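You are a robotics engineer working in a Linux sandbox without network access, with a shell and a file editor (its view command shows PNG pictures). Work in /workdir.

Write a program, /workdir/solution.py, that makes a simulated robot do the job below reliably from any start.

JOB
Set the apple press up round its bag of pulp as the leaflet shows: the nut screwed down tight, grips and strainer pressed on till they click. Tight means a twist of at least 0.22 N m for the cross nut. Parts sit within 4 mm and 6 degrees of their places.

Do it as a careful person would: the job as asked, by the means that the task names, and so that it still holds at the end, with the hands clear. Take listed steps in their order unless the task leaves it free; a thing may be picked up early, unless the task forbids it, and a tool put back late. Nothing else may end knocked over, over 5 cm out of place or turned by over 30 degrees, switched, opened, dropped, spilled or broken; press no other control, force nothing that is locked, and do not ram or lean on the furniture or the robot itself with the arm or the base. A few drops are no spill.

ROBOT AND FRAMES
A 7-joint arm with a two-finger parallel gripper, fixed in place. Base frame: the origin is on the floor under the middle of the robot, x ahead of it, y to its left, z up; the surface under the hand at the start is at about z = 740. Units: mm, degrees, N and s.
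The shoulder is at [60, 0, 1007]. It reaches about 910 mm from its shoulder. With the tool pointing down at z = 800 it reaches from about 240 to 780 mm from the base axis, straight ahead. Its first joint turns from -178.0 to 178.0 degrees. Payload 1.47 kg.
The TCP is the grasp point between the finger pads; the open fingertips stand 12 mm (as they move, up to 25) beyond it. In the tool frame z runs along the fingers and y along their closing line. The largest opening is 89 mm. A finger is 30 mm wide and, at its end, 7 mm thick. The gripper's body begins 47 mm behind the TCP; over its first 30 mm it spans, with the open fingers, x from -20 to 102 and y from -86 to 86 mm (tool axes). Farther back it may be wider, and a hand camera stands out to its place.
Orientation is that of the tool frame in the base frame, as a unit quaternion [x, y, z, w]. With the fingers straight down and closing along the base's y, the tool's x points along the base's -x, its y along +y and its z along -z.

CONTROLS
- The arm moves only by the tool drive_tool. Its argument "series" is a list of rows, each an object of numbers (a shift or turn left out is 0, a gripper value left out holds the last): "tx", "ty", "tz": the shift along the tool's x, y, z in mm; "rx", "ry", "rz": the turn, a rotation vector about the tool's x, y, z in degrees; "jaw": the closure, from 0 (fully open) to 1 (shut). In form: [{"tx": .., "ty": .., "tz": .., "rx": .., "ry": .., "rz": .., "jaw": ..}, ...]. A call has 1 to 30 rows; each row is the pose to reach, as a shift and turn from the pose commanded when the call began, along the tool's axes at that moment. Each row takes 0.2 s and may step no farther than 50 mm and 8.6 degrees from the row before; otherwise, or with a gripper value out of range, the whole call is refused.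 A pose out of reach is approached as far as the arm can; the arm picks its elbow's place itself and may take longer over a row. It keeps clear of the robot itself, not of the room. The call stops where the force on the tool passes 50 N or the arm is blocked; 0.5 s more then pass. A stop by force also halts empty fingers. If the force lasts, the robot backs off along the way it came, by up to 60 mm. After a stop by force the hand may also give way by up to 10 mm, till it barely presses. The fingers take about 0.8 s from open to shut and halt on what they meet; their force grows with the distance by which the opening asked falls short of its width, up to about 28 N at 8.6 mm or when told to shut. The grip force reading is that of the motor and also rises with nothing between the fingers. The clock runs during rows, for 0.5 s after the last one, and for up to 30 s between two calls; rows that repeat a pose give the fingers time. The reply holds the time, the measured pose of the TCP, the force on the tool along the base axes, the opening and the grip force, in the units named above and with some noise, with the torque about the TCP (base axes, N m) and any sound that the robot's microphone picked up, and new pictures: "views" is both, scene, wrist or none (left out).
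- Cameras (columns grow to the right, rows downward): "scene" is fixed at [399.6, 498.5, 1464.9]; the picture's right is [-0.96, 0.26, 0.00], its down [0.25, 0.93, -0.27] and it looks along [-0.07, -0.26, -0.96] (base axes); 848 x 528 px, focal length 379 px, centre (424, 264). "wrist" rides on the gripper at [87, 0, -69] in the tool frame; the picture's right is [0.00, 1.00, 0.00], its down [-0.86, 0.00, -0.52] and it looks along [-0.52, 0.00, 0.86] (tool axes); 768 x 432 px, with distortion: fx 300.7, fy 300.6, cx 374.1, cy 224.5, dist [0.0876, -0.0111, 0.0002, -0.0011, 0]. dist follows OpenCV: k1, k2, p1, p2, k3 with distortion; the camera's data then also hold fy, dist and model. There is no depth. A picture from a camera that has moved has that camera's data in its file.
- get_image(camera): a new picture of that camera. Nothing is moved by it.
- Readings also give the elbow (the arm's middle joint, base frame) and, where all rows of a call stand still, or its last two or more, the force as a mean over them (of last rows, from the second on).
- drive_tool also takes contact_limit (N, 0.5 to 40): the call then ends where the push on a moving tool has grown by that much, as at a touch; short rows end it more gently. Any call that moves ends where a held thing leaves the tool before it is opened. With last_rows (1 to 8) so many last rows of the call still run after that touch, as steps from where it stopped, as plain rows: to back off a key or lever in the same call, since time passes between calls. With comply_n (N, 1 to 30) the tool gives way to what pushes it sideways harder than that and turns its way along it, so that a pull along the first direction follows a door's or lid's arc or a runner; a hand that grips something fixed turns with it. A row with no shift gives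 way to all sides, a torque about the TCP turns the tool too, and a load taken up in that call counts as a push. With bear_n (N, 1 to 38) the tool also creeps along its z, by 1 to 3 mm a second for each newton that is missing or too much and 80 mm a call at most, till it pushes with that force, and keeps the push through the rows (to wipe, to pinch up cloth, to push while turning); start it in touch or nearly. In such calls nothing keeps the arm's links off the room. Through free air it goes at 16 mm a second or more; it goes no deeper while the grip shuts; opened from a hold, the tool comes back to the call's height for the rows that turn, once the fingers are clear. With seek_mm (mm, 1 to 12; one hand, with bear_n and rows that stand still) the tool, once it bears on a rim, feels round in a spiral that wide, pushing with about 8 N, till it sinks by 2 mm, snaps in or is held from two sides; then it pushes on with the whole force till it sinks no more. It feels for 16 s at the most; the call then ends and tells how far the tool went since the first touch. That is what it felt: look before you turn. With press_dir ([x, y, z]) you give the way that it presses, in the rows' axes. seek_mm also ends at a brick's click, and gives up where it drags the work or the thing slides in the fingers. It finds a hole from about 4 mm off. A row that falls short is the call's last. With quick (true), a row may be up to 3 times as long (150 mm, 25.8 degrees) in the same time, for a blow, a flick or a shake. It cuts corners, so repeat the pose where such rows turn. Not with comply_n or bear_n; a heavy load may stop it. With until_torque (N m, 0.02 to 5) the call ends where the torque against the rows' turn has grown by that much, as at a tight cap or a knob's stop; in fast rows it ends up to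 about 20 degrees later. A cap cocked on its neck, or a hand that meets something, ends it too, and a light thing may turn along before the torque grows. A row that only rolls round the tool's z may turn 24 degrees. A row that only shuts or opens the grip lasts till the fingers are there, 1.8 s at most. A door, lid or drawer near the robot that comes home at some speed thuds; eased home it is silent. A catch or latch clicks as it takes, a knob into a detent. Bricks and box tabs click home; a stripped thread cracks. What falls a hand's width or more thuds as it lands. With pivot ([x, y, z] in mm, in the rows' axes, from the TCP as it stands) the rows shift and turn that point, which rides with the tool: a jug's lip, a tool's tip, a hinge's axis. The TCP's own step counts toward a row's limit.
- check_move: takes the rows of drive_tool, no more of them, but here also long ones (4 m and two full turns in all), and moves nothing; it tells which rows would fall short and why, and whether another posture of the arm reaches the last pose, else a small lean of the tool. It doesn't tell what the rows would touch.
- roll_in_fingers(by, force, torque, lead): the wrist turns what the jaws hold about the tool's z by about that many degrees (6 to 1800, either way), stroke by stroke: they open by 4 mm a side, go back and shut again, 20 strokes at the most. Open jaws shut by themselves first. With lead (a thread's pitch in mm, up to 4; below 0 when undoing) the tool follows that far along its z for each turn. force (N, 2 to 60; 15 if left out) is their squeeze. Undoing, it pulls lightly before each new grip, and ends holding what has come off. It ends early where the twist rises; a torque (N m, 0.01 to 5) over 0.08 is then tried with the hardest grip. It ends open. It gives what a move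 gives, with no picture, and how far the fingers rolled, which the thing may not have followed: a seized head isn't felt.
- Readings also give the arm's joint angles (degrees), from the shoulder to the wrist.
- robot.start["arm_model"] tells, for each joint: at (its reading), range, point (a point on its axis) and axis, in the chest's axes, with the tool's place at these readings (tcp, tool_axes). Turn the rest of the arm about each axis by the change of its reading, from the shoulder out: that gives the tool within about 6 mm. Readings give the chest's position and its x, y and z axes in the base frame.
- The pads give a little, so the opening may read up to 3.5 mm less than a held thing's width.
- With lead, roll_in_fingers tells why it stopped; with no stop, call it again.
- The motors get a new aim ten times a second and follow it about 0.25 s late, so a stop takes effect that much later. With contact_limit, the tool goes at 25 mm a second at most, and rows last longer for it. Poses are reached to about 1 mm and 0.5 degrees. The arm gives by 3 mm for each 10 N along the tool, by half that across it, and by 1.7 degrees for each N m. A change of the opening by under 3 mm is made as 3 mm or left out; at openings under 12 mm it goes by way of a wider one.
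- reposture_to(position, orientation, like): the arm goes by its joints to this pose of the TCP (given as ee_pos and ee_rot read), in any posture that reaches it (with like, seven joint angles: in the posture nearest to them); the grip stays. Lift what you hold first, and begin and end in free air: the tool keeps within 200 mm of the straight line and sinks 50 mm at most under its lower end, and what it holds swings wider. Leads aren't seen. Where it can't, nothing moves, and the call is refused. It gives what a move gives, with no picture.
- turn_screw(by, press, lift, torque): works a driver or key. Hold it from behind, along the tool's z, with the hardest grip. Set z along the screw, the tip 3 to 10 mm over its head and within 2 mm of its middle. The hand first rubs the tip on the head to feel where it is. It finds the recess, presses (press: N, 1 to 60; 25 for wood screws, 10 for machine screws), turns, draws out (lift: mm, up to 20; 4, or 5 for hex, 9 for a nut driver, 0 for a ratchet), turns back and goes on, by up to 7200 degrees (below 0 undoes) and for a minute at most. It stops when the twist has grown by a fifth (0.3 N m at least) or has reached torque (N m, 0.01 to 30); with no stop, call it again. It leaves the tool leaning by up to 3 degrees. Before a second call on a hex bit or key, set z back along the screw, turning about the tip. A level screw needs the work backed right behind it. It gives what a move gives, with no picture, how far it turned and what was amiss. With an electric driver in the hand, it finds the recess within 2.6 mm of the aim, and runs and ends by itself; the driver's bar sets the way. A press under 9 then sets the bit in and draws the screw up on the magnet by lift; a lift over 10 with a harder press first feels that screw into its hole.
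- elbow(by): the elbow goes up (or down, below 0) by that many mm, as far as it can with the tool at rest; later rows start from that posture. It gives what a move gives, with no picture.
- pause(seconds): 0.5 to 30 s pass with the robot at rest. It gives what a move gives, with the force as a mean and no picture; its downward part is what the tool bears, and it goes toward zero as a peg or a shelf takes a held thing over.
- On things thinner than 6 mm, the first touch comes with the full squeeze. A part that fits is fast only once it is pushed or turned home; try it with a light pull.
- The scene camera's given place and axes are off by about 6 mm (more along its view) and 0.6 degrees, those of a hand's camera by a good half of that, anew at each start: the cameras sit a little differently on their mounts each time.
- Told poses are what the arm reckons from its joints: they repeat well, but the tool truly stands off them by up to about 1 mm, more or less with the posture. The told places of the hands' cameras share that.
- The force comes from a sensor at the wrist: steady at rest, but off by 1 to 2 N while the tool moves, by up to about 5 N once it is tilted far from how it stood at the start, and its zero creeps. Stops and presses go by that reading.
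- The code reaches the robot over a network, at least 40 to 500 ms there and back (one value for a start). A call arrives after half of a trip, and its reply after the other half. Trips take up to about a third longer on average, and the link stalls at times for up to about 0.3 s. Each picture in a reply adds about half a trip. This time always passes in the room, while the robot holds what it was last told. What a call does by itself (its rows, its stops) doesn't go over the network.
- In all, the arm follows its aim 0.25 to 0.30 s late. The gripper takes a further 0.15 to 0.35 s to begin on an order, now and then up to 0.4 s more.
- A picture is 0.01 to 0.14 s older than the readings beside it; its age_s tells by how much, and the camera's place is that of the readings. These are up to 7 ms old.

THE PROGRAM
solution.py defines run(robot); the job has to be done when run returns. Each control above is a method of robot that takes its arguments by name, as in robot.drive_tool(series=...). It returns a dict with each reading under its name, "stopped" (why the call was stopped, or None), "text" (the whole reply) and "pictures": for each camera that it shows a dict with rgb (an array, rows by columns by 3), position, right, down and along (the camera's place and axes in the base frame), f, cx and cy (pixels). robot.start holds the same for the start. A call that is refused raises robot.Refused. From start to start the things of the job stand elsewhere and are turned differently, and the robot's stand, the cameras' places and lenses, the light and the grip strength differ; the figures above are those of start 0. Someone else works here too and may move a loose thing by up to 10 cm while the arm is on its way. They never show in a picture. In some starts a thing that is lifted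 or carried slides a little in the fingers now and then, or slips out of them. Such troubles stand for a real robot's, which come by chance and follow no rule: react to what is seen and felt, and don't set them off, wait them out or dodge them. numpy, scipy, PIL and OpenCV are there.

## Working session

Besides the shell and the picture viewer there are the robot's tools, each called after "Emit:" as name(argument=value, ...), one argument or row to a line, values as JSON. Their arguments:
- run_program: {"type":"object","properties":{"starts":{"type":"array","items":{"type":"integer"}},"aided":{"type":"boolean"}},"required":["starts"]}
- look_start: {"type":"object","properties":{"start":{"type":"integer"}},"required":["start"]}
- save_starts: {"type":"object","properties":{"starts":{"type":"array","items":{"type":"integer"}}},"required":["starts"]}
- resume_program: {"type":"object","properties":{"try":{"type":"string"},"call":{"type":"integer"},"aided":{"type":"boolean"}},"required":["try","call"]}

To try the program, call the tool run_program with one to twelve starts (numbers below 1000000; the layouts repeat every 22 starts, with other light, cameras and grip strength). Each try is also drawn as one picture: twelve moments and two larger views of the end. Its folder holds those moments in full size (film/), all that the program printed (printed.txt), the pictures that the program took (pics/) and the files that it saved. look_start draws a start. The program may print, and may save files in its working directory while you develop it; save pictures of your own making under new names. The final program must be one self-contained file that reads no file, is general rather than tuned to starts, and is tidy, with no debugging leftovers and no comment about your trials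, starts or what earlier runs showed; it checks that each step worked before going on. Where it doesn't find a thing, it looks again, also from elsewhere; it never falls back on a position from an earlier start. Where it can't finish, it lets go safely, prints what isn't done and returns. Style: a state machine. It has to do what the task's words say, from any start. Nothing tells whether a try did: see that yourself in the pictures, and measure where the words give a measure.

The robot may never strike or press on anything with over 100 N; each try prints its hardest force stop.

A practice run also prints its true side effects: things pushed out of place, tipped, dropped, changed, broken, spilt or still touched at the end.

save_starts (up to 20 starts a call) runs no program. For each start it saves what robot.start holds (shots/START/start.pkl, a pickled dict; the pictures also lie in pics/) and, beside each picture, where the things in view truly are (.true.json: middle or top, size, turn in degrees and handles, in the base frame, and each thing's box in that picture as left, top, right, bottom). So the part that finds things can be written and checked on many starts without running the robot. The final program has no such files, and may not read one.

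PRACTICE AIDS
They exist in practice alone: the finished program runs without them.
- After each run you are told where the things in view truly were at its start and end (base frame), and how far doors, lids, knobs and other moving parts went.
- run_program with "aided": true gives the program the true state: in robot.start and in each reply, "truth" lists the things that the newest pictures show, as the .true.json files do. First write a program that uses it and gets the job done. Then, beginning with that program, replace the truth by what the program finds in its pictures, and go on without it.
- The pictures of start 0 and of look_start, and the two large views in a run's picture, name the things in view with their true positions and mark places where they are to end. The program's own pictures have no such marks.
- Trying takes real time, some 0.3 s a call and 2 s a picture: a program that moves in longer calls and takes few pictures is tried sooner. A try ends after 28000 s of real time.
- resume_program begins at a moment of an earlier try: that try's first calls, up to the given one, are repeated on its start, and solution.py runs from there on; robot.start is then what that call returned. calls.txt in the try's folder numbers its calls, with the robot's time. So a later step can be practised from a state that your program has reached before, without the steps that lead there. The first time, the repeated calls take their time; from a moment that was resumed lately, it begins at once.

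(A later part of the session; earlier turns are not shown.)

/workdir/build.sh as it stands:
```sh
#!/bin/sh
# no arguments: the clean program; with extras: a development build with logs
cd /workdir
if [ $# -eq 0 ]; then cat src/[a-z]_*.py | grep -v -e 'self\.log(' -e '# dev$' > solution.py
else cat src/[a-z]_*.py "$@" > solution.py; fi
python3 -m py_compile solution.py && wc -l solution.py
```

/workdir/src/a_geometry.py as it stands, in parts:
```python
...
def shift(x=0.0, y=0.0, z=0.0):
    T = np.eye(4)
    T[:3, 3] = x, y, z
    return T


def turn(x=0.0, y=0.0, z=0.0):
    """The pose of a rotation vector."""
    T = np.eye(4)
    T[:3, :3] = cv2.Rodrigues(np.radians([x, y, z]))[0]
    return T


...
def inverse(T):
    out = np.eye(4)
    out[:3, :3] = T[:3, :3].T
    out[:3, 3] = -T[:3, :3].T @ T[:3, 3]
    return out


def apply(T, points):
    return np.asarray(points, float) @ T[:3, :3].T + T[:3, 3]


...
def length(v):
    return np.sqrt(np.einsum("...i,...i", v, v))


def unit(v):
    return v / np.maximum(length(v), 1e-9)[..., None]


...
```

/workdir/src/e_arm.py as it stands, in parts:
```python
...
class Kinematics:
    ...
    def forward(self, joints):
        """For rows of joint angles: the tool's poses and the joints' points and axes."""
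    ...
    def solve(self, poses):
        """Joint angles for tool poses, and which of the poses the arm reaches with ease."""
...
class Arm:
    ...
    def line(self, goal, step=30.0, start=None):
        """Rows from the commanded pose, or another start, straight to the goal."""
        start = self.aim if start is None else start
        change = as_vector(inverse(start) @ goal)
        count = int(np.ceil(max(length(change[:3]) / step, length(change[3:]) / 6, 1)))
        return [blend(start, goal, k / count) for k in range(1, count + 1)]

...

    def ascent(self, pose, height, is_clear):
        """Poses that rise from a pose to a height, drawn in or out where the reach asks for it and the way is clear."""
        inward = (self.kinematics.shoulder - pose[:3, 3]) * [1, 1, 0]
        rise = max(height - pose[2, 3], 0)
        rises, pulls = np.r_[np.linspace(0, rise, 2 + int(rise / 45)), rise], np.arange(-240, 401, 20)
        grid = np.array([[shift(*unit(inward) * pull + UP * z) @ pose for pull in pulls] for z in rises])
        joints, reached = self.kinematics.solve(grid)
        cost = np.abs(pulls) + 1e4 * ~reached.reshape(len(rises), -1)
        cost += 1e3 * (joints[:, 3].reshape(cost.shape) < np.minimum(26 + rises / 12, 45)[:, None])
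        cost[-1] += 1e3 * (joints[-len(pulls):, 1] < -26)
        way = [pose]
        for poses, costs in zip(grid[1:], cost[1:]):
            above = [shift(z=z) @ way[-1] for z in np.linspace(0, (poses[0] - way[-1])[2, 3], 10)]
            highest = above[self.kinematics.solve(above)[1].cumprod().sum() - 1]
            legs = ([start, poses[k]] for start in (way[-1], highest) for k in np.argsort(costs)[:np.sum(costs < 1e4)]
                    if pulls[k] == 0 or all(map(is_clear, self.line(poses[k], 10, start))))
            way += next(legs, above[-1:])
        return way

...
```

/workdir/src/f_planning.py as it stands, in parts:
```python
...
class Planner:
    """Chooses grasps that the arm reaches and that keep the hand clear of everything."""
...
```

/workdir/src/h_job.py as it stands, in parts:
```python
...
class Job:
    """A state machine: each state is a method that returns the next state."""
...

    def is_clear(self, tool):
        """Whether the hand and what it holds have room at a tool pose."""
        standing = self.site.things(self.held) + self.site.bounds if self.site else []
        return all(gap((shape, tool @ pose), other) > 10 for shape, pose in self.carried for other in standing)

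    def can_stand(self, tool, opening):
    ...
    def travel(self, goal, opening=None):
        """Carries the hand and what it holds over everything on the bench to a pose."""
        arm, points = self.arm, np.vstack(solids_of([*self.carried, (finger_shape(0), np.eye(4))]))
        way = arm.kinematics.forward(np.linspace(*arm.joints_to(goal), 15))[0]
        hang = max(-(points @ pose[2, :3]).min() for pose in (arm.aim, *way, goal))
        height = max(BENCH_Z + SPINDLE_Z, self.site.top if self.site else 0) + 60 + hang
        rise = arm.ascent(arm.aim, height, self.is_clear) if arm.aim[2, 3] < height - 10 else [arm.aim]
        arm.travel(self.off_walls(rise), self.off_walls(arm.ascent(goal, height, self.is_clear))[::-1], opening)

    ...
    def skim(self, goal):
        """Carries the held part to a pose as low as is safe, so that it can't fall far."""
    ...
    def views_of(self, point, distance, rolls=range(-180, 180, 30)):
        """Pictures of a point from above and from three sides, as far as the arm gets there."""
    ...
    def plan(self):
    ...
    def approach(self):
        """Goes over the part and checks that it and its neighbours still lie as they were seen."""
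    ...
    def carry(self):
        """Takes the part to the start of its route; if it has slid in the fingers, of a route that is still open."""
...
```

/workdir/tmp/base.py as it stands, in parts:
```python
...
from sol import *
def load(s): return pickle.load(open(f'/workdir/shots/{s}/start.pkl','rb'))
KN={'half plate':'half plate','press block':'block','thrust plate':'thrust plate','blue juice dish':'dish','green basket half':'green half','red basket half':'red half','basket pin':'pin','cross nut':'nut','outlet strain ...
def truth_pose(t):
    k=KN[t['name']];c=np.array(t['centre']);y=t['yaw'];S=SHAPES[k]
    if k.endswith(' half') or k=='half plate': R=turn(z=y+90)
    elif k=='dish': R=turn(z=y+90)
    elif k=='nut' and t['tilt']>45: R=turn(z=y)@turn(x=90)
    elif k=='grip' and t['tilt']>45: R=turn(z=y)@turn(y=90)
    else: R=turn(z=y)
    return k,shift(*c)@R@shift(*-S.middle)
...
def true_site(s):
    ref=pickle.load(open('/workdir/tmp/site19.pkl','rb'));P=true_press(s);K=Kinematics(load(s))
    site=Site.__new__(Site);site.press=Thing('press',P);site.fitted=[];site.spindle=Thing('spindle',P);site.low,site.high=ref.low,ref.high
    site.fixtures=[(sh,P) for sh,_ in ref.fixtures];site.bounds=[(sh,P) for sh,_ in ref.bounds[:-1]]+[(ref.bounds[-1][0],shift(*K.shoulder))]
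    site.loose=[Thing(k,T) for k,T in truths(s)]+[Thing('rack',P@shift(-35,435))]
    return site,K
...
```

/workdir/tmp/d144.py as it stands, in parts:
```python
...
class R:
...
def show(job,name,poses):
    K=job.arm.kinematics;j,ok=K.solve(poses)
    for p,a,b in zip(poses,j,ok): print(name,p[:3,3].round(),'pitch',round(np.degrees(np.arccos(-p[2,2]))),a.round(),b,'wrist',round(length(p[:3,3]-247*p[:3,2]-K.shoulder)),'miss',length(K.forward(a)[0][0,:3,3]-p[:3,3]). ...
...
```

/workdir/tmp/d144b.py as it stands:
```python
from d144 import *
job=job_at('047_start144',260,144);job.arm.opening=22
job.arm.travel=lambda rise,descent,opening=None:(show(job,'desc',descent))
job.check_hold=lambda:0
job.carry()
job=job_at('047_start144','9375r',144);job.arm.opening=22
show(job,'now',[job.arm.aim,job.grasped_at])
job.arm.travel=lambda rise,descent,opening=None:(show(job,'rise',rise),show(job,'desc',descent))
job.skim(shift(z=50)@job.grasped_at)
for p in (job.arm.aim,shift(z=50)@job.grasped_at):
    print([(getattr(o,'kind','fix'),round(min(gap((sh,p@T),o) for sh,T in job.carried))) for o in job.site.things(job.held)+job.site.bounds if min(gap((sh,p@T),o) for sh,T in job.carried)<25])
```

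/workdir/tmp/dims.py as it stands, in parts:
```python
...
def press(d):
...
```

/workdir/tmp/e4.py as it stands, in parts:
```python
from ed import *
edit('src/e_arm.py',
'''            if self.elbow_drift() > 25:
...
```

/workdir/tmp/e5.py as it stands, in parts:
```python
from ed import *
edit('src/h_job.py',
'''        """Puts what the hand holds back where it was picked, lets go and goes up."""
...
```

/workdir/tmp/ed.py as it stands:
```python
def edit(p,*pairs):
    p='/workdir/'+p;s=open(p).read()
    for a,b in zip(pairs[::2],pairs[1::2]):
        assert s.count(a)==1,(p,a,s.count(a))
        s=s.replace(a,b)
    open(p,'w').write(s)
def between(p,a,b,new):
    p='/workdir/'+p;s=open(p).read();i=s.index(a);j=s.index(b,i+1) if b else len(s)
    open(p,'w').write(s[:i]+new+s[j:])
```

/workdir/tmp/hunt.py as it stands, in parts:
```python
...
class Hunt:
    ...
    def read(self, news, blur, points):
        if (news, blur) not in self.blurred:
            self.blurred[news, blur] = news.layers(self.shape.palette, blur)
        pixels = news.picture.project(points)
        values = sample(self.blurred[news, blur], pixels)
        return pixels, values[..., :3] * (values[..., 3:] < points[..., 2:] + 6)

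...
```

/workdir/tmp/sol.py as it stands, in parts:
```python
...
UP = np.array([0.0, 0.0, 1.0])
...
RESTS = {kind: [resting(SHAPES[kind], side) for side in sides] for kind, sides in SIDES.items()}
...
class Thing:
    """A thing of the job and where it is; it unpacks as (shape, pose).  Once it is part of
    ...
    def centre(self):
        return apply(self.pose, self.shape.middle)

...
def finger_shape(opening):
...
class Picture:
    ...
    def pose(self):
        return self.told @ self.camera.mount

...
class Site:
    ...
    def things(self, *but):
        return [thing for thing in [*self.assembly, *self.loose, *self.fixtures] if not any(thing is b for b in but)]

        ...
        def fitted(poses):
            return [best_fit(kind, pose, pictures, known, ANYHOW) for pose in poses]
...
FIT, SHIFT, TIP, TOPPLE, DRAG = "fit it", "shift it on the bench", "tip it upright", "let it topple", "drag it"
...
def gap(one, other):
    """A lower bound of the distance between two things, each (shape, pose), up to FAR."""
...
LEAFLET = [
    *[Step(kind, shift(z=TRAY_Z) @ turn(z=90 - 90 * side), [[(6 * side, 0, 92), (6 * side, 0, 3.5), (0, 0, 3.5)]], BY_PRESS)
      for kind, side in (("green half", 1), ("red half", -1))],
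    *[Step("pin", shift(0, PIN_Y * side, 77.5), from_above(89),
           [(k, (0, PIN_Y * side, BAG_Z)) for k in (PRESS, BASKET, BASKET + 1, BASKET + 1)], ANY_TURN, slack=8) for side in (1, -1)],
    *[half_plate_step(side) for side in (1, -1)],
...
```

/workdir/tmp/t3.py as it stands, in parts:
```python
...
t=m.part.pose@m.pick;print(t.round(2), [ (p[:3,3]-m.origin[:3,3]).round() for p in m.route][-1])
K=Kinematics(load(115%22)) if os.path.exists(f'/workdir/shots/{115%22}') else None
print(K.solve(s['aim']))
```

```bash
cd /workdir/tmp && cat > d154.py <<'EOF'
from d144 import *
def make():
    site,K=true_site(154)
    for i,st in enumerate(LEAFLET[:13]):
        frame=st.frame(site.assembly);p=[p for p in site.loose if p.kind==st.kind][0];p.pose=frame@st.place;p.seat=st.place;site.loose.remove(p);site.fitted.append(p)
    site.loose=[t for t in site.loose if t.kind!='nut']+[Thing(*truth_pose(dict(name='cross nut',centre=[42,682,755],yaw=67,tilt=0)))]
    job=Job(R(load(154)));job.site=site;job.planner=Planner(site,job.arm.kinematics);job.steps=LEAFLET[13:];job.log=print
    d=json.load(open('/workdir/runs/054_start154/pics/809_wrist.json'))
    T=np.eye(4);T[:3,0],T[:3,1],T[:3,2],T[:3,3]=d['right'],d['down'],d['along'],d['position']
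    T=T@inverse(job.arm.camera_at);T[:3,:3]=Rotation.from_matrix(T[:3,:3]).as_matrix()
    job.arm.aim=job.arm.pose=T;job.arm.joints=job.arm.kinematics.solve(T)[0][0]
    return job
if __name__=='__main__':
  job=make()
  for k in range(3):
    job.arm.travel=lambda rise,descent,opening=None:(show(job,'desc',[p for i,p in enumerate(descent) if not i or np.abs(p-descent[i-1]).max()>.01]))
    job.plan();m=job.move;print('back',m.back,'opening',m.opening);show(job,'grasp',[m.part.pose@m.pick,m.part.pose@m.pick@shift(z=-m.back)])
    try: job.approach()
    except AttributeError as e: pass
    job.shunned.append(m.tool)
EOF
OMP_NUM_THREADS=1 python3 d154.py; cd ..; sed -n 235,262p src/f_planning.py; cat runs/054_start154/printed.txt | tail -12; head -3 runs/054_start154/calls.txt
```

```text
plan nut fit it 1.295634974371726 [ 42. 682. 755.] [-0.  0.  8.] [-0. -1.]
back 0.0 opening 41.0
grasp [ 42. 682. 768.] pitch 0 [91. 56.  0. 65. -0. 59. 24.] True wrist 682 miss 0.0
grasp [ 42. 682. 768.] pitch 0 [91. 56.  0. 65. -0. 59. 24.] True wrist 682 miss 0.0
desc [  42.  682. 1109.] pitch 0 [91. 15.  0. 85.  0. 75. 24.] False wrist 766 miss 120.9
desc [  42.  682. 1065.] pitch 0 [ 91.  54.   0.  22.  -0. 104.  24.] False wrist 747 miss 26.2
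desc [  42.  682. 1021.] pitch 0 [ 91.  59.   0.  22.  -0. 102.  24.] False wrist 731 miss 31.1
desc [ 42. 682. 977.] pitch 0 [91. 53.  0. 37. -0. 91. 24.] True wrist 716 miss 0.0
desc [ 42. 682. 934.] pitch 0 [91. 49.  0. 50. -0. 81. 24.] True wrist 704 miss 0.0
desc [ 42. 682. 890.] pitch 0 [91. 49.  0. 57. -0. 74. 24.] True wrist 695 miss 0.0
plan nut fit it 2.095634974371726 [ 42. 682. 755.] [-0.  0.  8.] [-0. -1.]
back 0.0 opening 41.0
grasp [ 42. 682. 768.] pitch 0 [91. 56.  0. 65. -0. 59. 24.] True wrist 682 miss 0.0
grasp [ 42. 682. 768.] pitch 0 [91. 56.  0. 65. -0. 59. 24.] True wrist 682 miss 0.0
desc [  42.  682. 1109.] pitch 0 [91. 15.  0. 85.  0. 75. 24.] False wrist 766 miss 120.9
desc [  42.  682. 1065.] pitch 0 [ 91.  54.   0.  22.  -0. 104.  24.] False wrist 747 miss 26.2
desc [  42.  682. 1021.] pitch 0 [ 91.  59.   0.  22.  -0. 102.  24.] False wrist 731 miss 31.1
desc [ 42. 682. 977.] pitch 0 [91. 53.  0. 37. -0. 91. 24.] True wrist 716 miss 0.0
desc [ 42. 682. 934.] pitch 0 [91. 49.  0. 50. -0. 81. 24.] True wrist 704 miss 0.0
desc [ 42. 682. 890.] pitch 0 [91. 49.  0. 57. -0. 74. 24.] True wrist 695 miss 0.0
plan nut fit it 2.137413059867639 [ 42. 682. 755.] [ 0.  0. 12.] [-0. -1.]
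back 0.0 opening 41.0
grasp [ 42. 682. 772.] pitch 0 [  92.   56.    0.   65.   -0.   59. -156.] True wrist 682 miss 0.0
grasp [ 42. 682. 772.] pitch 0 [  92.   56.    0.   65.   -0.   59. -156.] True wrist 682 miss 0.0
desc [  42.  682. 1109.] pitch 0 [  91.   15.    0.   85.    0.   75. -156.] False wrist 766 miss 121.1
desc [  42.  682. 1065.] pitch 0 [  92.   54.    0.   22.   -0.  104. -156.] False wrist 747 miss 26.4
desc [  42.  682. 1021.] pitch 0 [  92.   58.    0.   22.   -0.  101. -156.] False wrist 731 miss 17.2
desc [ 42. 682. 978.] pitch 0 [  92.   53.    0.   37.   -0.   91. -156.] True wrist 716 miss 0.0
desc [ 42. 682. 934.] pitch 0 [  92.   49.    0.   50.   -0.   81. -156.] True wrist 704 miss 0.0
desc [ 42. 682. 890.] pitch 0 [  92.   49.    0.   57.   -0.   74. -156.] True wrist 695 miss 0.0
                sound[p, k] = grasps.fit(k) and all(gap((finger_shape(width), grasp), other) > 0 for other in self.site.things(part))
            if not sound[p, k]:
                continue
            ends = [([pose @ tool for pose in routes[r]], width + 8, place_joints[r, k]), ([grasp], opening, pick_joints[p, k])]
            keys = [(np.round(np.array(tools)[[0, -1], :3] * [30, 30, 30, 1]).astype(int).tobytes(), wide) for tools, wide, _ in ends]
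            for key, end in zip(keys, ends):
                if key not in known and cost + sum(known.get(key, 0) for key in keys) < lowest:
                    known[key] = self.crowding(*end, [part])
            cost += sum(known.get(key, np.inf) for key in keys)
            back = self.way_in(part, grasp, opening, pick_joints[p, k]) if cost < lowest else None
            if back is not None:
                best, lowest = Move(part, purpose, inverse(part.pose) @ grasp, tool, width, opening, back, routes[r]), cost
                best.cost = cost  # dev
        return best

    def way_in(self, part, grasp, opening, joints):
        """0 if the fingers can come straight down to a grasp, BACK if they can come in lengthwise, else None."""
        if rises_past(part, grasp, opening):
            return 0.0
        tools = [grasp @ shift(z=-BACK * share) for share in (1, 0.6, 0.3, 0)]
        if misses(part, tools, opening) and self.clearance(tools, opening, joints, [part]) > TIGHTEST:
            return BACK if self.clearance(tools[:1], opening, joints) > TIGHTEST else None
        return None

    def best_route(self, part, hold, width, routes):
        """The best of the routes for a part that sits so in the fingers, or None if none is open."""
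        ways = [np.array(route) @ inverse(hold) for route in routes]
        joints, costs = self.postures(np.array([tools[-1] for tools in ways]))
green half: it met something on the way in
nut: it left the fingers
nut: it left the fingers
nut: the arm was stopped on its way
nut: the arm was stopped on its way
nut: the arm was stopped on its way
nut: the arm was stopped on its way
nut: the arm was stopped on its way
nut: the arm was stopped on its way
Not done: nut, grip, grip, dish, strainer
1 0.2 s get_image
2 4.2 s reposture_to
3 5.2 s drive_tool
```

```bash
cd /workdir/tmp && cat > d154b.py <<'EOF'
from d154 import *
job=make();job.plan();m=job.move;K=job.arm.kinematics
top=shift(z=977-768)@m.part.pose@m.pick
inward=unit((K.shoulder-top[:3,3])*[1,1,0])
for pull in (0,10,20,40,60,80,120):
  for dz in (0,44):
    p=shift(*inward*pull+UP*dz)@top
    j,ok=K.solve(p)
    print(pull,dz,j[0].round(),ok,[[round(gap((sh,p@T),o),1) for o in job.site.bounds] for sh,T in job.carried],[round(gap((finger_shape(41),p),o),1) for o in job.site.bounds])
EOF
OMP_NUM_THREADS=1 python3 d154b.py; cd ..; grep -n "TIGHTEST =\|FAR\b.*=\|RISES =" src/*.py | head; grep -n "^def gap" -A16 src/*.py
```

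```text
plan nut fit it 1.295634974371726 [ 42. 682. 755.] [-0.  0.  8.] [-0. -1.]
0 0 [91. 53.  0. 37. -0. 90. 24.] [ True] [[16.0, np.float32(2.4), 16.0, 16.0], [16.0, 16.0, 16.0, 16.0]] [16.0, 16.0, 16.0, 16.0]
0 44 [ 91.  58.   0.  22.  -0. 102.  24.] [False] [[16.0, np.float32(2.4), 16.0, 16.0], [16.0, 16.0, 16.0, 16.0]] [16.0, 16.0, 16.0, 16.0]
10 0 [91. 47.  0. 47. -0. 86. 24.] [ True] [[16.0, np.float32(9.6), 16.0, 16.0], [16.0, 16.0, 16.0, 16.0]] [16.0, 16.0, 16.0, 16.0]
10 44 [ 91.  55.   0.  24.  -0. 100.  24.] [False] [[16.0, np.float32(9.6), 16.0, 16.0], [16.0, 16.0, 16.0, 16.0]] [16.0, 16.0, 16.0, 16.0]
20 0 [91. 43.  0. 54. -0. 83. 24.] [ True] [[16.0, 16.0, 16.0, 16.0], [16.0, 16.0, 16.0, 16.0]] [16.0, 16.0, 16.0, 16.0]
20 44 [91. 47.  0. 40. -0. 93. 24.] [ True] [[16.0, 16.0, 16.0, 16.0], [16.0, 16.0, 16.0, 16.0]] [16.0, 16.0, 16.0, 16.0]
40 0 [91. 36.  0. 65. -0. 79. 24.] [ True] [[16.0, 16.0, 16.0, 16.0], [16.0, 16.0, 16.0, 16.0]] [16.0, 16.0, 16.0, 16.0]
40 44 [91. 38.  0. 55. -0. 87. 24.] [ True] [[16.0, 16.0, 16.0, 16.0], [16.0, 16.0, 16.0, 16.0]] [16.0, 16.0, 16.0, 16.0]
60 0 [91. 31.  0. 73. -0. 76. 24.] [ True] [[16.0, 16.0, 16.0, 16.0], [16.0, 16.0, 16.0, 16.0]] [16.0, 16.0, 16.0, 16.0]
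60 44 [91. 31.  0. 65. -0. 83. 24.] [ True] [[16.0, 16.0, 16.0, 16.0], [16.0, 16.0, 16.0, 16.0]] [16.0, 16.0, 16.0, 16.0]
80 0 [91. 26.  0. 80. -0. 73. 24.] [ True] [[16.0, 16.0, 16.0, 16.0], [16.0, 16.0, 16.0, 16.0]] [16.0, 16.0, 16.0, 16.0]
80 44 [91. 26.  0. 73. -0. 81. 24.] [ True] [[16.0, 16.0, 16.0, 16.0], [16.0, 16.0, 16.0, 16.0]] [16.0, 16.0, 16.0, 16.0]
120 0 [91. 18.  0. 93. -0. 70. 24.] [ True] [[16.0, 16.0, 16.0, 16.0], [16.0, 16.0, 16.0, 16.0]] [16.0, 16.0, 16.0, 16.0]
120 44 [91. 17.  0. 87. -0. 76. 24.] [ True] [[16.0, 16.0, 16.0, 16.0], [16.0, 16.0, 16.0, 16.0]] [16.0, 16.0, 16.0, 16.0]
src/f_planning.py:35:STEEPEST, TIGHTEST, FAR, BACK = 72.0, 1.0, 16.0, 36.0
src/f_planning.py:162:    RISES = (20, 55, 100, 160, 230)
src/f_planning.py:93:def gap(one, other):
src/f_planning.py-94-    """A lower bound of the distance between two things, each (shape, pose), up to FAR."""
src/f_planning.py-95-    least = FAR
src/f_planning.py-96-    for (shape, pose), (body, place) in ((one, other), (other, one)):
src/f_planning.py-97-        between = inverse(place) @ pose
src/f_planning.py-98-        middle = apply(between, shape.middle)
src/f_planning.py-99-        if length(middle - np.clip(middle, body.low, body.high)) > shape.radius + FAR:
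src/f_planning.py-100-            return FAR
src/f_planning.py-101-        points = apply(between, shape.points)
src/f_planning.py-102-        points = points[((points > body.low - FAR) & (points < body.high + FAR)).all(1)]
src/f_planning.py-103-        if len(points):
src/f_planning.py-104-            least = min(least, body.distance(points).min())
src/f_planning.py-105-    return least
src/f_planning.py-106-
src/f_planning.py-107-
src/f_planning.py-108-def misses(part, tools, opening):
src/f_planning.py-109-    return all(gap((finger_shape(opening), tool), part) > 1 for tool in tools)
```

```bash
cd /workdir && nproc && cat > tmp/e6.py <<'EOF'
from ed import *
edit('src/e_arm.py',
'''    def ascent(self, pose, height, is_clear):
        """Poses that rise from a pose to a height, drawn in or out where the reach asks for it and the way is clear."""
''','''    def ascent(self, pose, height, gaps):
        """Poses that rise from a pose to a height, drawn in or out where the reach asks for it.  Such a move keeps
        clear of everything; where none does, it comes no nearer to what is near already."""
''',
'''            legs = ([start, poses[k]] for start in (way[-1], highest) for k in np.argsort(costs)[:np.sum(costs < 1e4)]
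                    if pulls[k] == 0 or all(map(is_clear, self.line(poses[k], 10, start))))
''','''            choices = itertools.product((10, np.minimum(10, gaps(way[-1]) - 0.5)), (way[-1], highest),
                                        np.argsort(costs)[:np.sum(costs < 1e4)])
            legs = ([start, poses[k]] for least, start, k in choices
                    if pulls[k] == 0 or all((gaps(row) > least).all() for row in self.line(poses[k], 10, start)))
''')
edit('src/h_job.py',
'''    def is_clear(self, tool):
        """Whether the hand and what it holds have room at a tool pose."""
''','''    def gaps(self, tool):
        """How far the hand and what it holds are from each thing round them at a tool pose."""
''',
'''        return all(gap((shape, tool @ pose), other) > 10 for shape, pose in self.carried for other in standing)
''','''        return np.array([gap((shape, tool @ pose), other) for shape, pose in self.carried for other in standing])
''')
p='/workdir/src/h_job.py';s=open(p).read();print(s.count('self.is_clear'));open(p,'w').write(s.replace('self.is_clear','self.gaps'))
EOF
PYTHONPATH=tmp python3 tmp/e6.py; grep -n is_clear src/*.py; cd tmp; OMP_NUM_THREADS=1 python3 d154.py | head -14; OMP_NUM_THREADS=1 python3 d144b.py | grep -c False; ls ../shots | tr '\n' ' '
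cat > stress.py <<'EOF'
from d144 import *
seed,limit=int(sys.argv[1]),float(sys.argv[2]);rng=np.random.default_rng(seed);T0=time.time()
starts=[int(s) for s in os.listdir('/workdir/shots') if s.isdigit() and os.path.exists(f'/workdir/shots/{s}/start.pkl')]
while time.time()-T0<limit:
    s=int(rng.choice(starts));i=int(rng.choice([0,1,2,4,5,6,8,11,12,13,13,14,16,17]))
    try: site,K=true_site(s)
    except Exception: continue
    for st in LEAFLET[:i]:
        frame=st.frame(site.assembly);c=[p for p in site.loose if p.kind==st.kind]
        if c: p=c[0];site.loose.remove(p)
        else: p=Thing(st.kind,np.eye(4))
        p.pose=frame@st.place;p.seat=st.place;site.fitted.append(p)
    kind=LEAFLET[i].kind;site.loose=[t for t in site.loose if t.kind!=kind]
    for _ in range(500):
        t=Thing(kind,site.press.pose@shift(rng.uniform(-270,330),rng.uniform(-560,560))@turn(z=rng.uniform(0,360))@RESTS[kind][0])
        r=length((t.centre-K.shoulder)[:2])
        if r<800 and (r>620 or rng.random()<.2) and all(gap(t,o)>5 for o in site.things()+site.bounds) and length((t.centre-site.press.centre)[:2])>190: break
    site.loose.append(t)
    job=Job(R(load(s)));job.site=site;job.planner=Planner(site,job.arm.kinematics);job.steps=LEAFLET[i:];job.log=lambda *a:0;arm=job.arm
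    bad=[];tag=['']
    def put(T): arm.aim=arm.pose=T;arm.joints=K.solve(T)[0][0]
    def travel(rise,descent,opening=None):
        for n,w in (('rise',rise),('desc',descent)):
            j,ok=K.solve(w)
            if not ok.all(): bad.append((tag[0],n,int((~ok).sum()),len(w),np.array(w)[~ok][0][:3,3].round().tolist(),j[~ok][0].round().tolist(),round(length(K.forward(j)[0][:,:3,3]-np.array(w)[:,:3,3]).max())))
        put(descent[-1]);arm.opening=opening if opening is not None else arm.opening
    arm.travel=travel;arm.glide=lambda w:put(w[-1]);arm.follow=lambda w,*a,**k:put(w[-1]) if len(w) else 0;job.check_hold=lambda:0
    head=f'{s} {kind} {apply(inverse(site.press.pose),t.centre)[:2].round()} r{r:.0f}'
    try: job.plan()
    except Trouble as e: print(head,'NOPLAN',flush=True);continue
    m=job.move
    try: tag[0]='approach';job.approach()
    except AttributeError: pass
    if m.purpose not in (TIP,DRAG):
        put(shift(z=40)@m.part.pose@m.pick);job.held=m.part;job.hold=job.first_hold=inverse(m.tool);arm.opening=m.width;job.grasped_at=m.part.pose@m.pick
        tag[0]='carry';job.carry()
        tag[0]='back';job.skim(shift(z=50)@job.grasped_at)
    job.held=None;arm.opening=m.width+16;put(shift(z=50)@m.part.pose@m.pick)
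    arm.look=lambda:None;tag[0]='views';n=len(job.views_of(np.r_[t.centre[:2],760],330))
    print(head,m.purpose,'views',n,'BAD '+str(bad) if bad else 'ok',flush=True)
EOF
N=$(nproc); for k in $(seq 1 $N); do OMP_NUM_THREADS=1 timeout 280 python3 stress.py $k 200 > st_$k.txt 2>&1 & done; wait; cat st_*.txt | wc -l; cat st_*.txt | grep -v " ok$" | cut -c1-260 | head -50
```

```text
2
3
plan nut fit it 1.295634974371726 [ 42. 682. 755.] [-0.  0.  8.] [-0. -1.]
back 0.0 opening 41.0
grasp [ 42. 682. 768.] pitch 0 [91. 56.  0. 65. -0. 59. 24.] True wrist 682 miss 0.0
grasp [ 42. 682. 768.] pitch 0 [91. 56.  0. 65. -0. 59. 24.] True wrist 682 miss 0.0
desc [  44.  602. 1109.] pitch 0 [91. 32.  0. 50. -0. 98. 24.] True wrist 696 miss 0.0
desc [  44.  622. 1065.] pitch 0 [91. 34.  0. 54. -0. 92. 24.] True wrist 693 miss 0.0
desc [  43.  662. 1021.] pitch 0 [91. 47.  0. 40. -0. 93. 24.] True wrist 712 miss 0.0
desc [ 42. 682. 977.] pitch 0 [91. 53.  0. 37. -0. 91. 24.] True wrist 716 miss 0.0
desc [ 42. 682. 934.] pitch 0 [91. 49.  0. 50. -0. 81. 24.] True wrist 704 miss 0.0
desc [ 42. 682. 890.] pitch 0 [91. 49.  0. 57. -0. 74. 24.] True wrist 695 miss 0.0
plan nut fit it 2.095634974371726 [ 42. 682. 755.] [-0.  0.  8.] [-0. -1.]
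back 0.0 opening 41.0
grasp [ 42. 682. 768.] pitch 0 [91. 56.  0. 65. -0. 59. 24.] True wrist 682 miss 0.0
grasp [ 42. 682. 768.] pitch 0 [91. 56.  0. 65. -0. 59. 24.] True wrist 682 miss 0.0
2
0 1 10 11 12 13 14 144 145 149 15 154 16 17 18 19 2 20 21 22 23 24 25 26 27 28 29 3 30 31 32 33 34 35 36 37 38 39 4 5 6 7 8 9 900 901 902 903 904 905 906 907 908 909 910 911 912 913 914 915 916 917 918 919 101
17 red half [-100.  363.] r486 fit it views 4 BAD [('approach', 'rise', 1, 1, [368.0, 38.0, 1114.0], [7.0, -31.0, 0.0, 122.0, -0.0, 90.0, -173.0], 0)]
902 grip [145. 373.] r778 fit it views 4 BAD [('approach', 'rise', 1, 1, [390.0, 35.0, 1172.0], [6.0, -25.0, 0.0, 107.0, 0.0, 98.0, -174.0], 0)]
25 strainer [-107.  545.] r771 shift it on the bench views 4 BAD [('approach', 'rise', 3, 3, [389.0, -44.0, 1135.0], [-8.0, -26.0, 0.0, 115.0, 0.0, 92.0, 172.0], 0)]
27 red half [261. 287.] r789 fit it views 4 BAD [('approach', 'rise', 1, 1, [390.0, 33.0, 1111.0], [6.0, -28.0, 0.0, 120.0, -0.0, 88.0, -174.0], 0)]
12 pin [ 119. -263.] r762 drag it views 4 BAD [('approach', 'rise', 1, 1, [320.0, 10.0, 1206.0], [2.0, -34.0, 0.0, 107.0, -0.0, 107.0, -178.0], 0)]
39 thrust plate [ 93. 524.] r735 fit it views 4 BAD [('approach', 'rise', 1, 1, [388.0, 25.0, 1111.0], [4.0, -28.0, 0.0, 120.0, -0.0, 88.0, -176.0], 0)]
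25 dish [ 66. 239.] r693 fit it views 4 BAD [('approach', 'rise', 3, 3, [389.0, -44.0, 1135.0], [-8.0, -26.0, 0.0, 115.0, 0.0, 92.0, 172.0], 0)]
39 nut [  15. -315.] r542 fit it views 4 BAD [('approach', 'rise', 1, 1, [388.0, 25.0, 1111.0], [4.0, -28.0, 0.0, 120.0, -0.0, 88.0, -176.0], 0)]
17 block [ 98. 369.] r639 fit it views 4 BAD [('approach', 'rise', 1, 1, [368.0, 38.0, 1114.0], [7.0, -31.0, 0.0, 122.0, -0.0, 90.0, -173.0], 0)]
27 nut [ 131. -378.] r716 shift it on the bench views 4 BAD [('approach', 'rise', 1, 1, [390.0, 33.0, 1111.0], [6.0, -28.0, 0.0, 120.0, -0.0, 88.0, -174.0], 0)]
```

```bash
cd /workdir && ls runs/054_start155/film && cat > tmp/ends.py <<'EOF'
import sys,glob,cv2,numpy as np
ims=[]
for d in sorted(glob.glob(f'/workdir/runs/{sys.argv[1]}_start*')):
    if d[-3:] in sys.argv[2:]: continue
    im=cv2.imread(sorted(glob.glob(d+'/film/*'))[-1]);hsv=cv2.cvtColor(im,cv2.COLOR_BGR2HSV)
    m=((hsv[...,0]<5)|(hsv[...,0]>172))&(hsv[...,1]>130)&(hsv[...,2]>110)
    b=cv2.GaussianBlur(m.astype(np.float32),(0,0),12);y,x=np.unravel_index(b.argmax(),b.shape)
    r=int(im.shape[1]*0.125);p=cv2.copyMakeBorder(im,r,r,r,r,cv2.BORDER_CONSTANT)
    c=cv2.resize(p[y:y+2*r,x:x+2*r],(380,380),interpolation=cv2.INTER_CUBIC);cv2.putText(c,d[-3:],(5,22),0,.8,(0,255,255),2);ims.append(c)
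while len(ims)%4: ims.append(np.zeros_like(ims[0]))
cv2.imwrite('/workdir/tmp/a.png',np.vstack([np.hstack(ims[i:i+4]) for i in range(0,len(ims),4)]))
EOF
python3 tmp/ends.py 054 154; ./build.sh; python3 tmp/lint.py; grep -n "def ascent" -A26 solution.py
```

```text
00_0s.png
01_36s.png
02_115s.png
03_166s.png
04_236s.png
05_369s.png
06_512s.png
07_790s.png
08_925s.png
09_1089s.png
10_1339s.png
11_1516s.png
2586 solution.py
unused local guesses {'score'}
1327:    def ascent(self, pose, height, gaps):
1328-        """Poses that rise from a pose to a height, drawn in or out where the reach asks for it.  Such a move keeps
1329-        clear of everything; where none does, it comes no nearer to what is near already."""
1330-        inward = (self.kinematics.shoulder - pose[:3, 3]) * [1, 1, 0]
1331-        rise = max(height - pose[2, 3], 0)
1332-        rises, pulls = np.r_[np.linspace(0, rise, 2 + int(rise / 45)), rise], np.arange(-240, 401, 20)
1333-        grid = np.array([[shift(*unit(inward) * pull + UP * z) @ pose for pull in pulls] for z in rises])
1334-        joints, reached = self.kinematics.solve(grid)
1335-        cost = np.abs(pulls) + 1e4 * ~reached.reshape(len(rises), -1)
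1336-        cost += 1e3 * (joints[:, 3].reshape(cost.shape) < np.minimum(26 + rises / 12, 45)[:, None])
1337-        cost[-1] += 1e3 * (joints[-len(pulls):, 1] < -26)
1338-        way = [pose]
1339-        for poses, costs in zip(grid[1:], cost[1:]):
1340-            above = [shift(z=z) @ way[-1] for z in np.linspace(0, (poses[0] - way[-1])[2, 3], 10)]
1341-            highest = above[self.kinematics.solve(above)[1].cumprod().sum() - 1]
1342-            choices = itertools.product((10, np.minimum(10, gaps(way[-1]) - 0.5)), (way[-1], highest),
1343-                                        np.argsort(costs)[:np.sum(costs < 1e4)])
1344-            legs = ([start, poses[k]] for least, start, k in choices
1345-                    if pulls[k] == 0 or all((gaps(row) > least).all() for row in self.line(poses[k], 10, start)))
1346-            way += next(legs, above[-1:])
1347-        return way
1348-
1349-    def follow(self, poses, opening=None, or_short=False):
1350-        """Goes through poses in free air; where that will do, only as far as the arm reaches."""
1351-        rows, last = [], self.aim
1352-        for pose in poses:
1353-            if np.abs(pose - last).max() > 0.01:
```

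View /workdir/tmp/a.png

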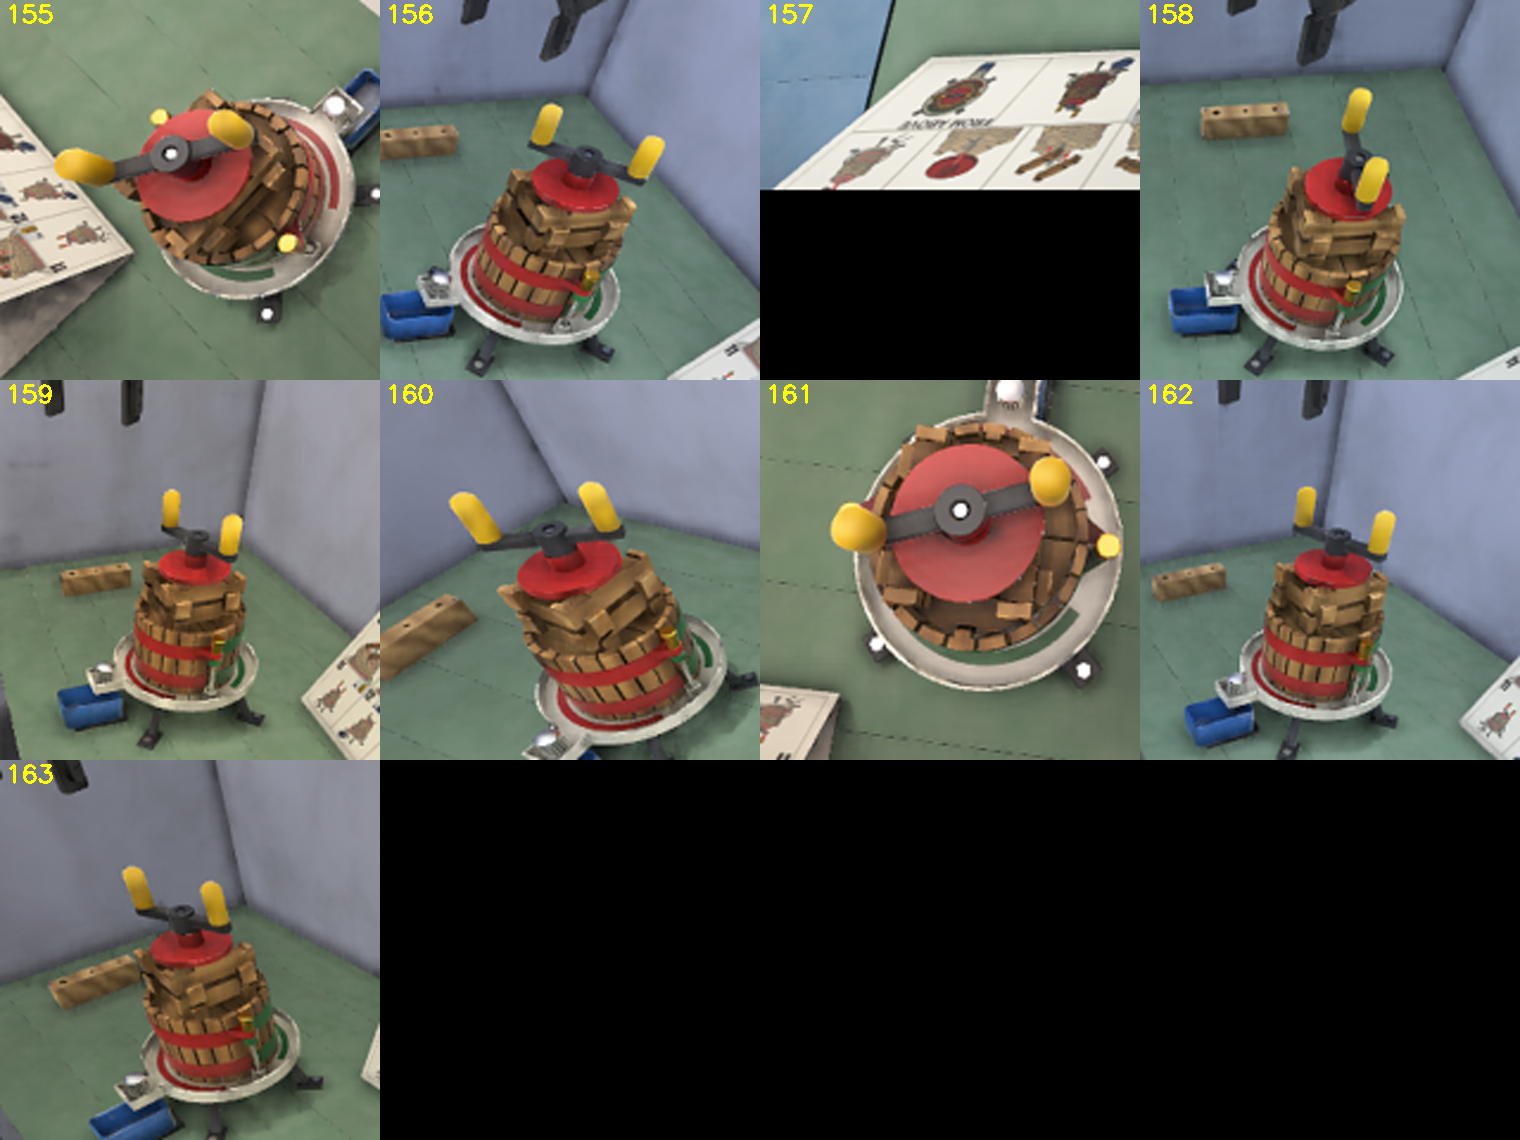

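```bash
cd /workdir && cp $(ls runs/054_start157/film/* | tail -1) tmp/b.png; rm -rf keep/src_055; cp -r src keep/src_055; cp solution.py keep/solution_055.py
```

```text
(no output)
```

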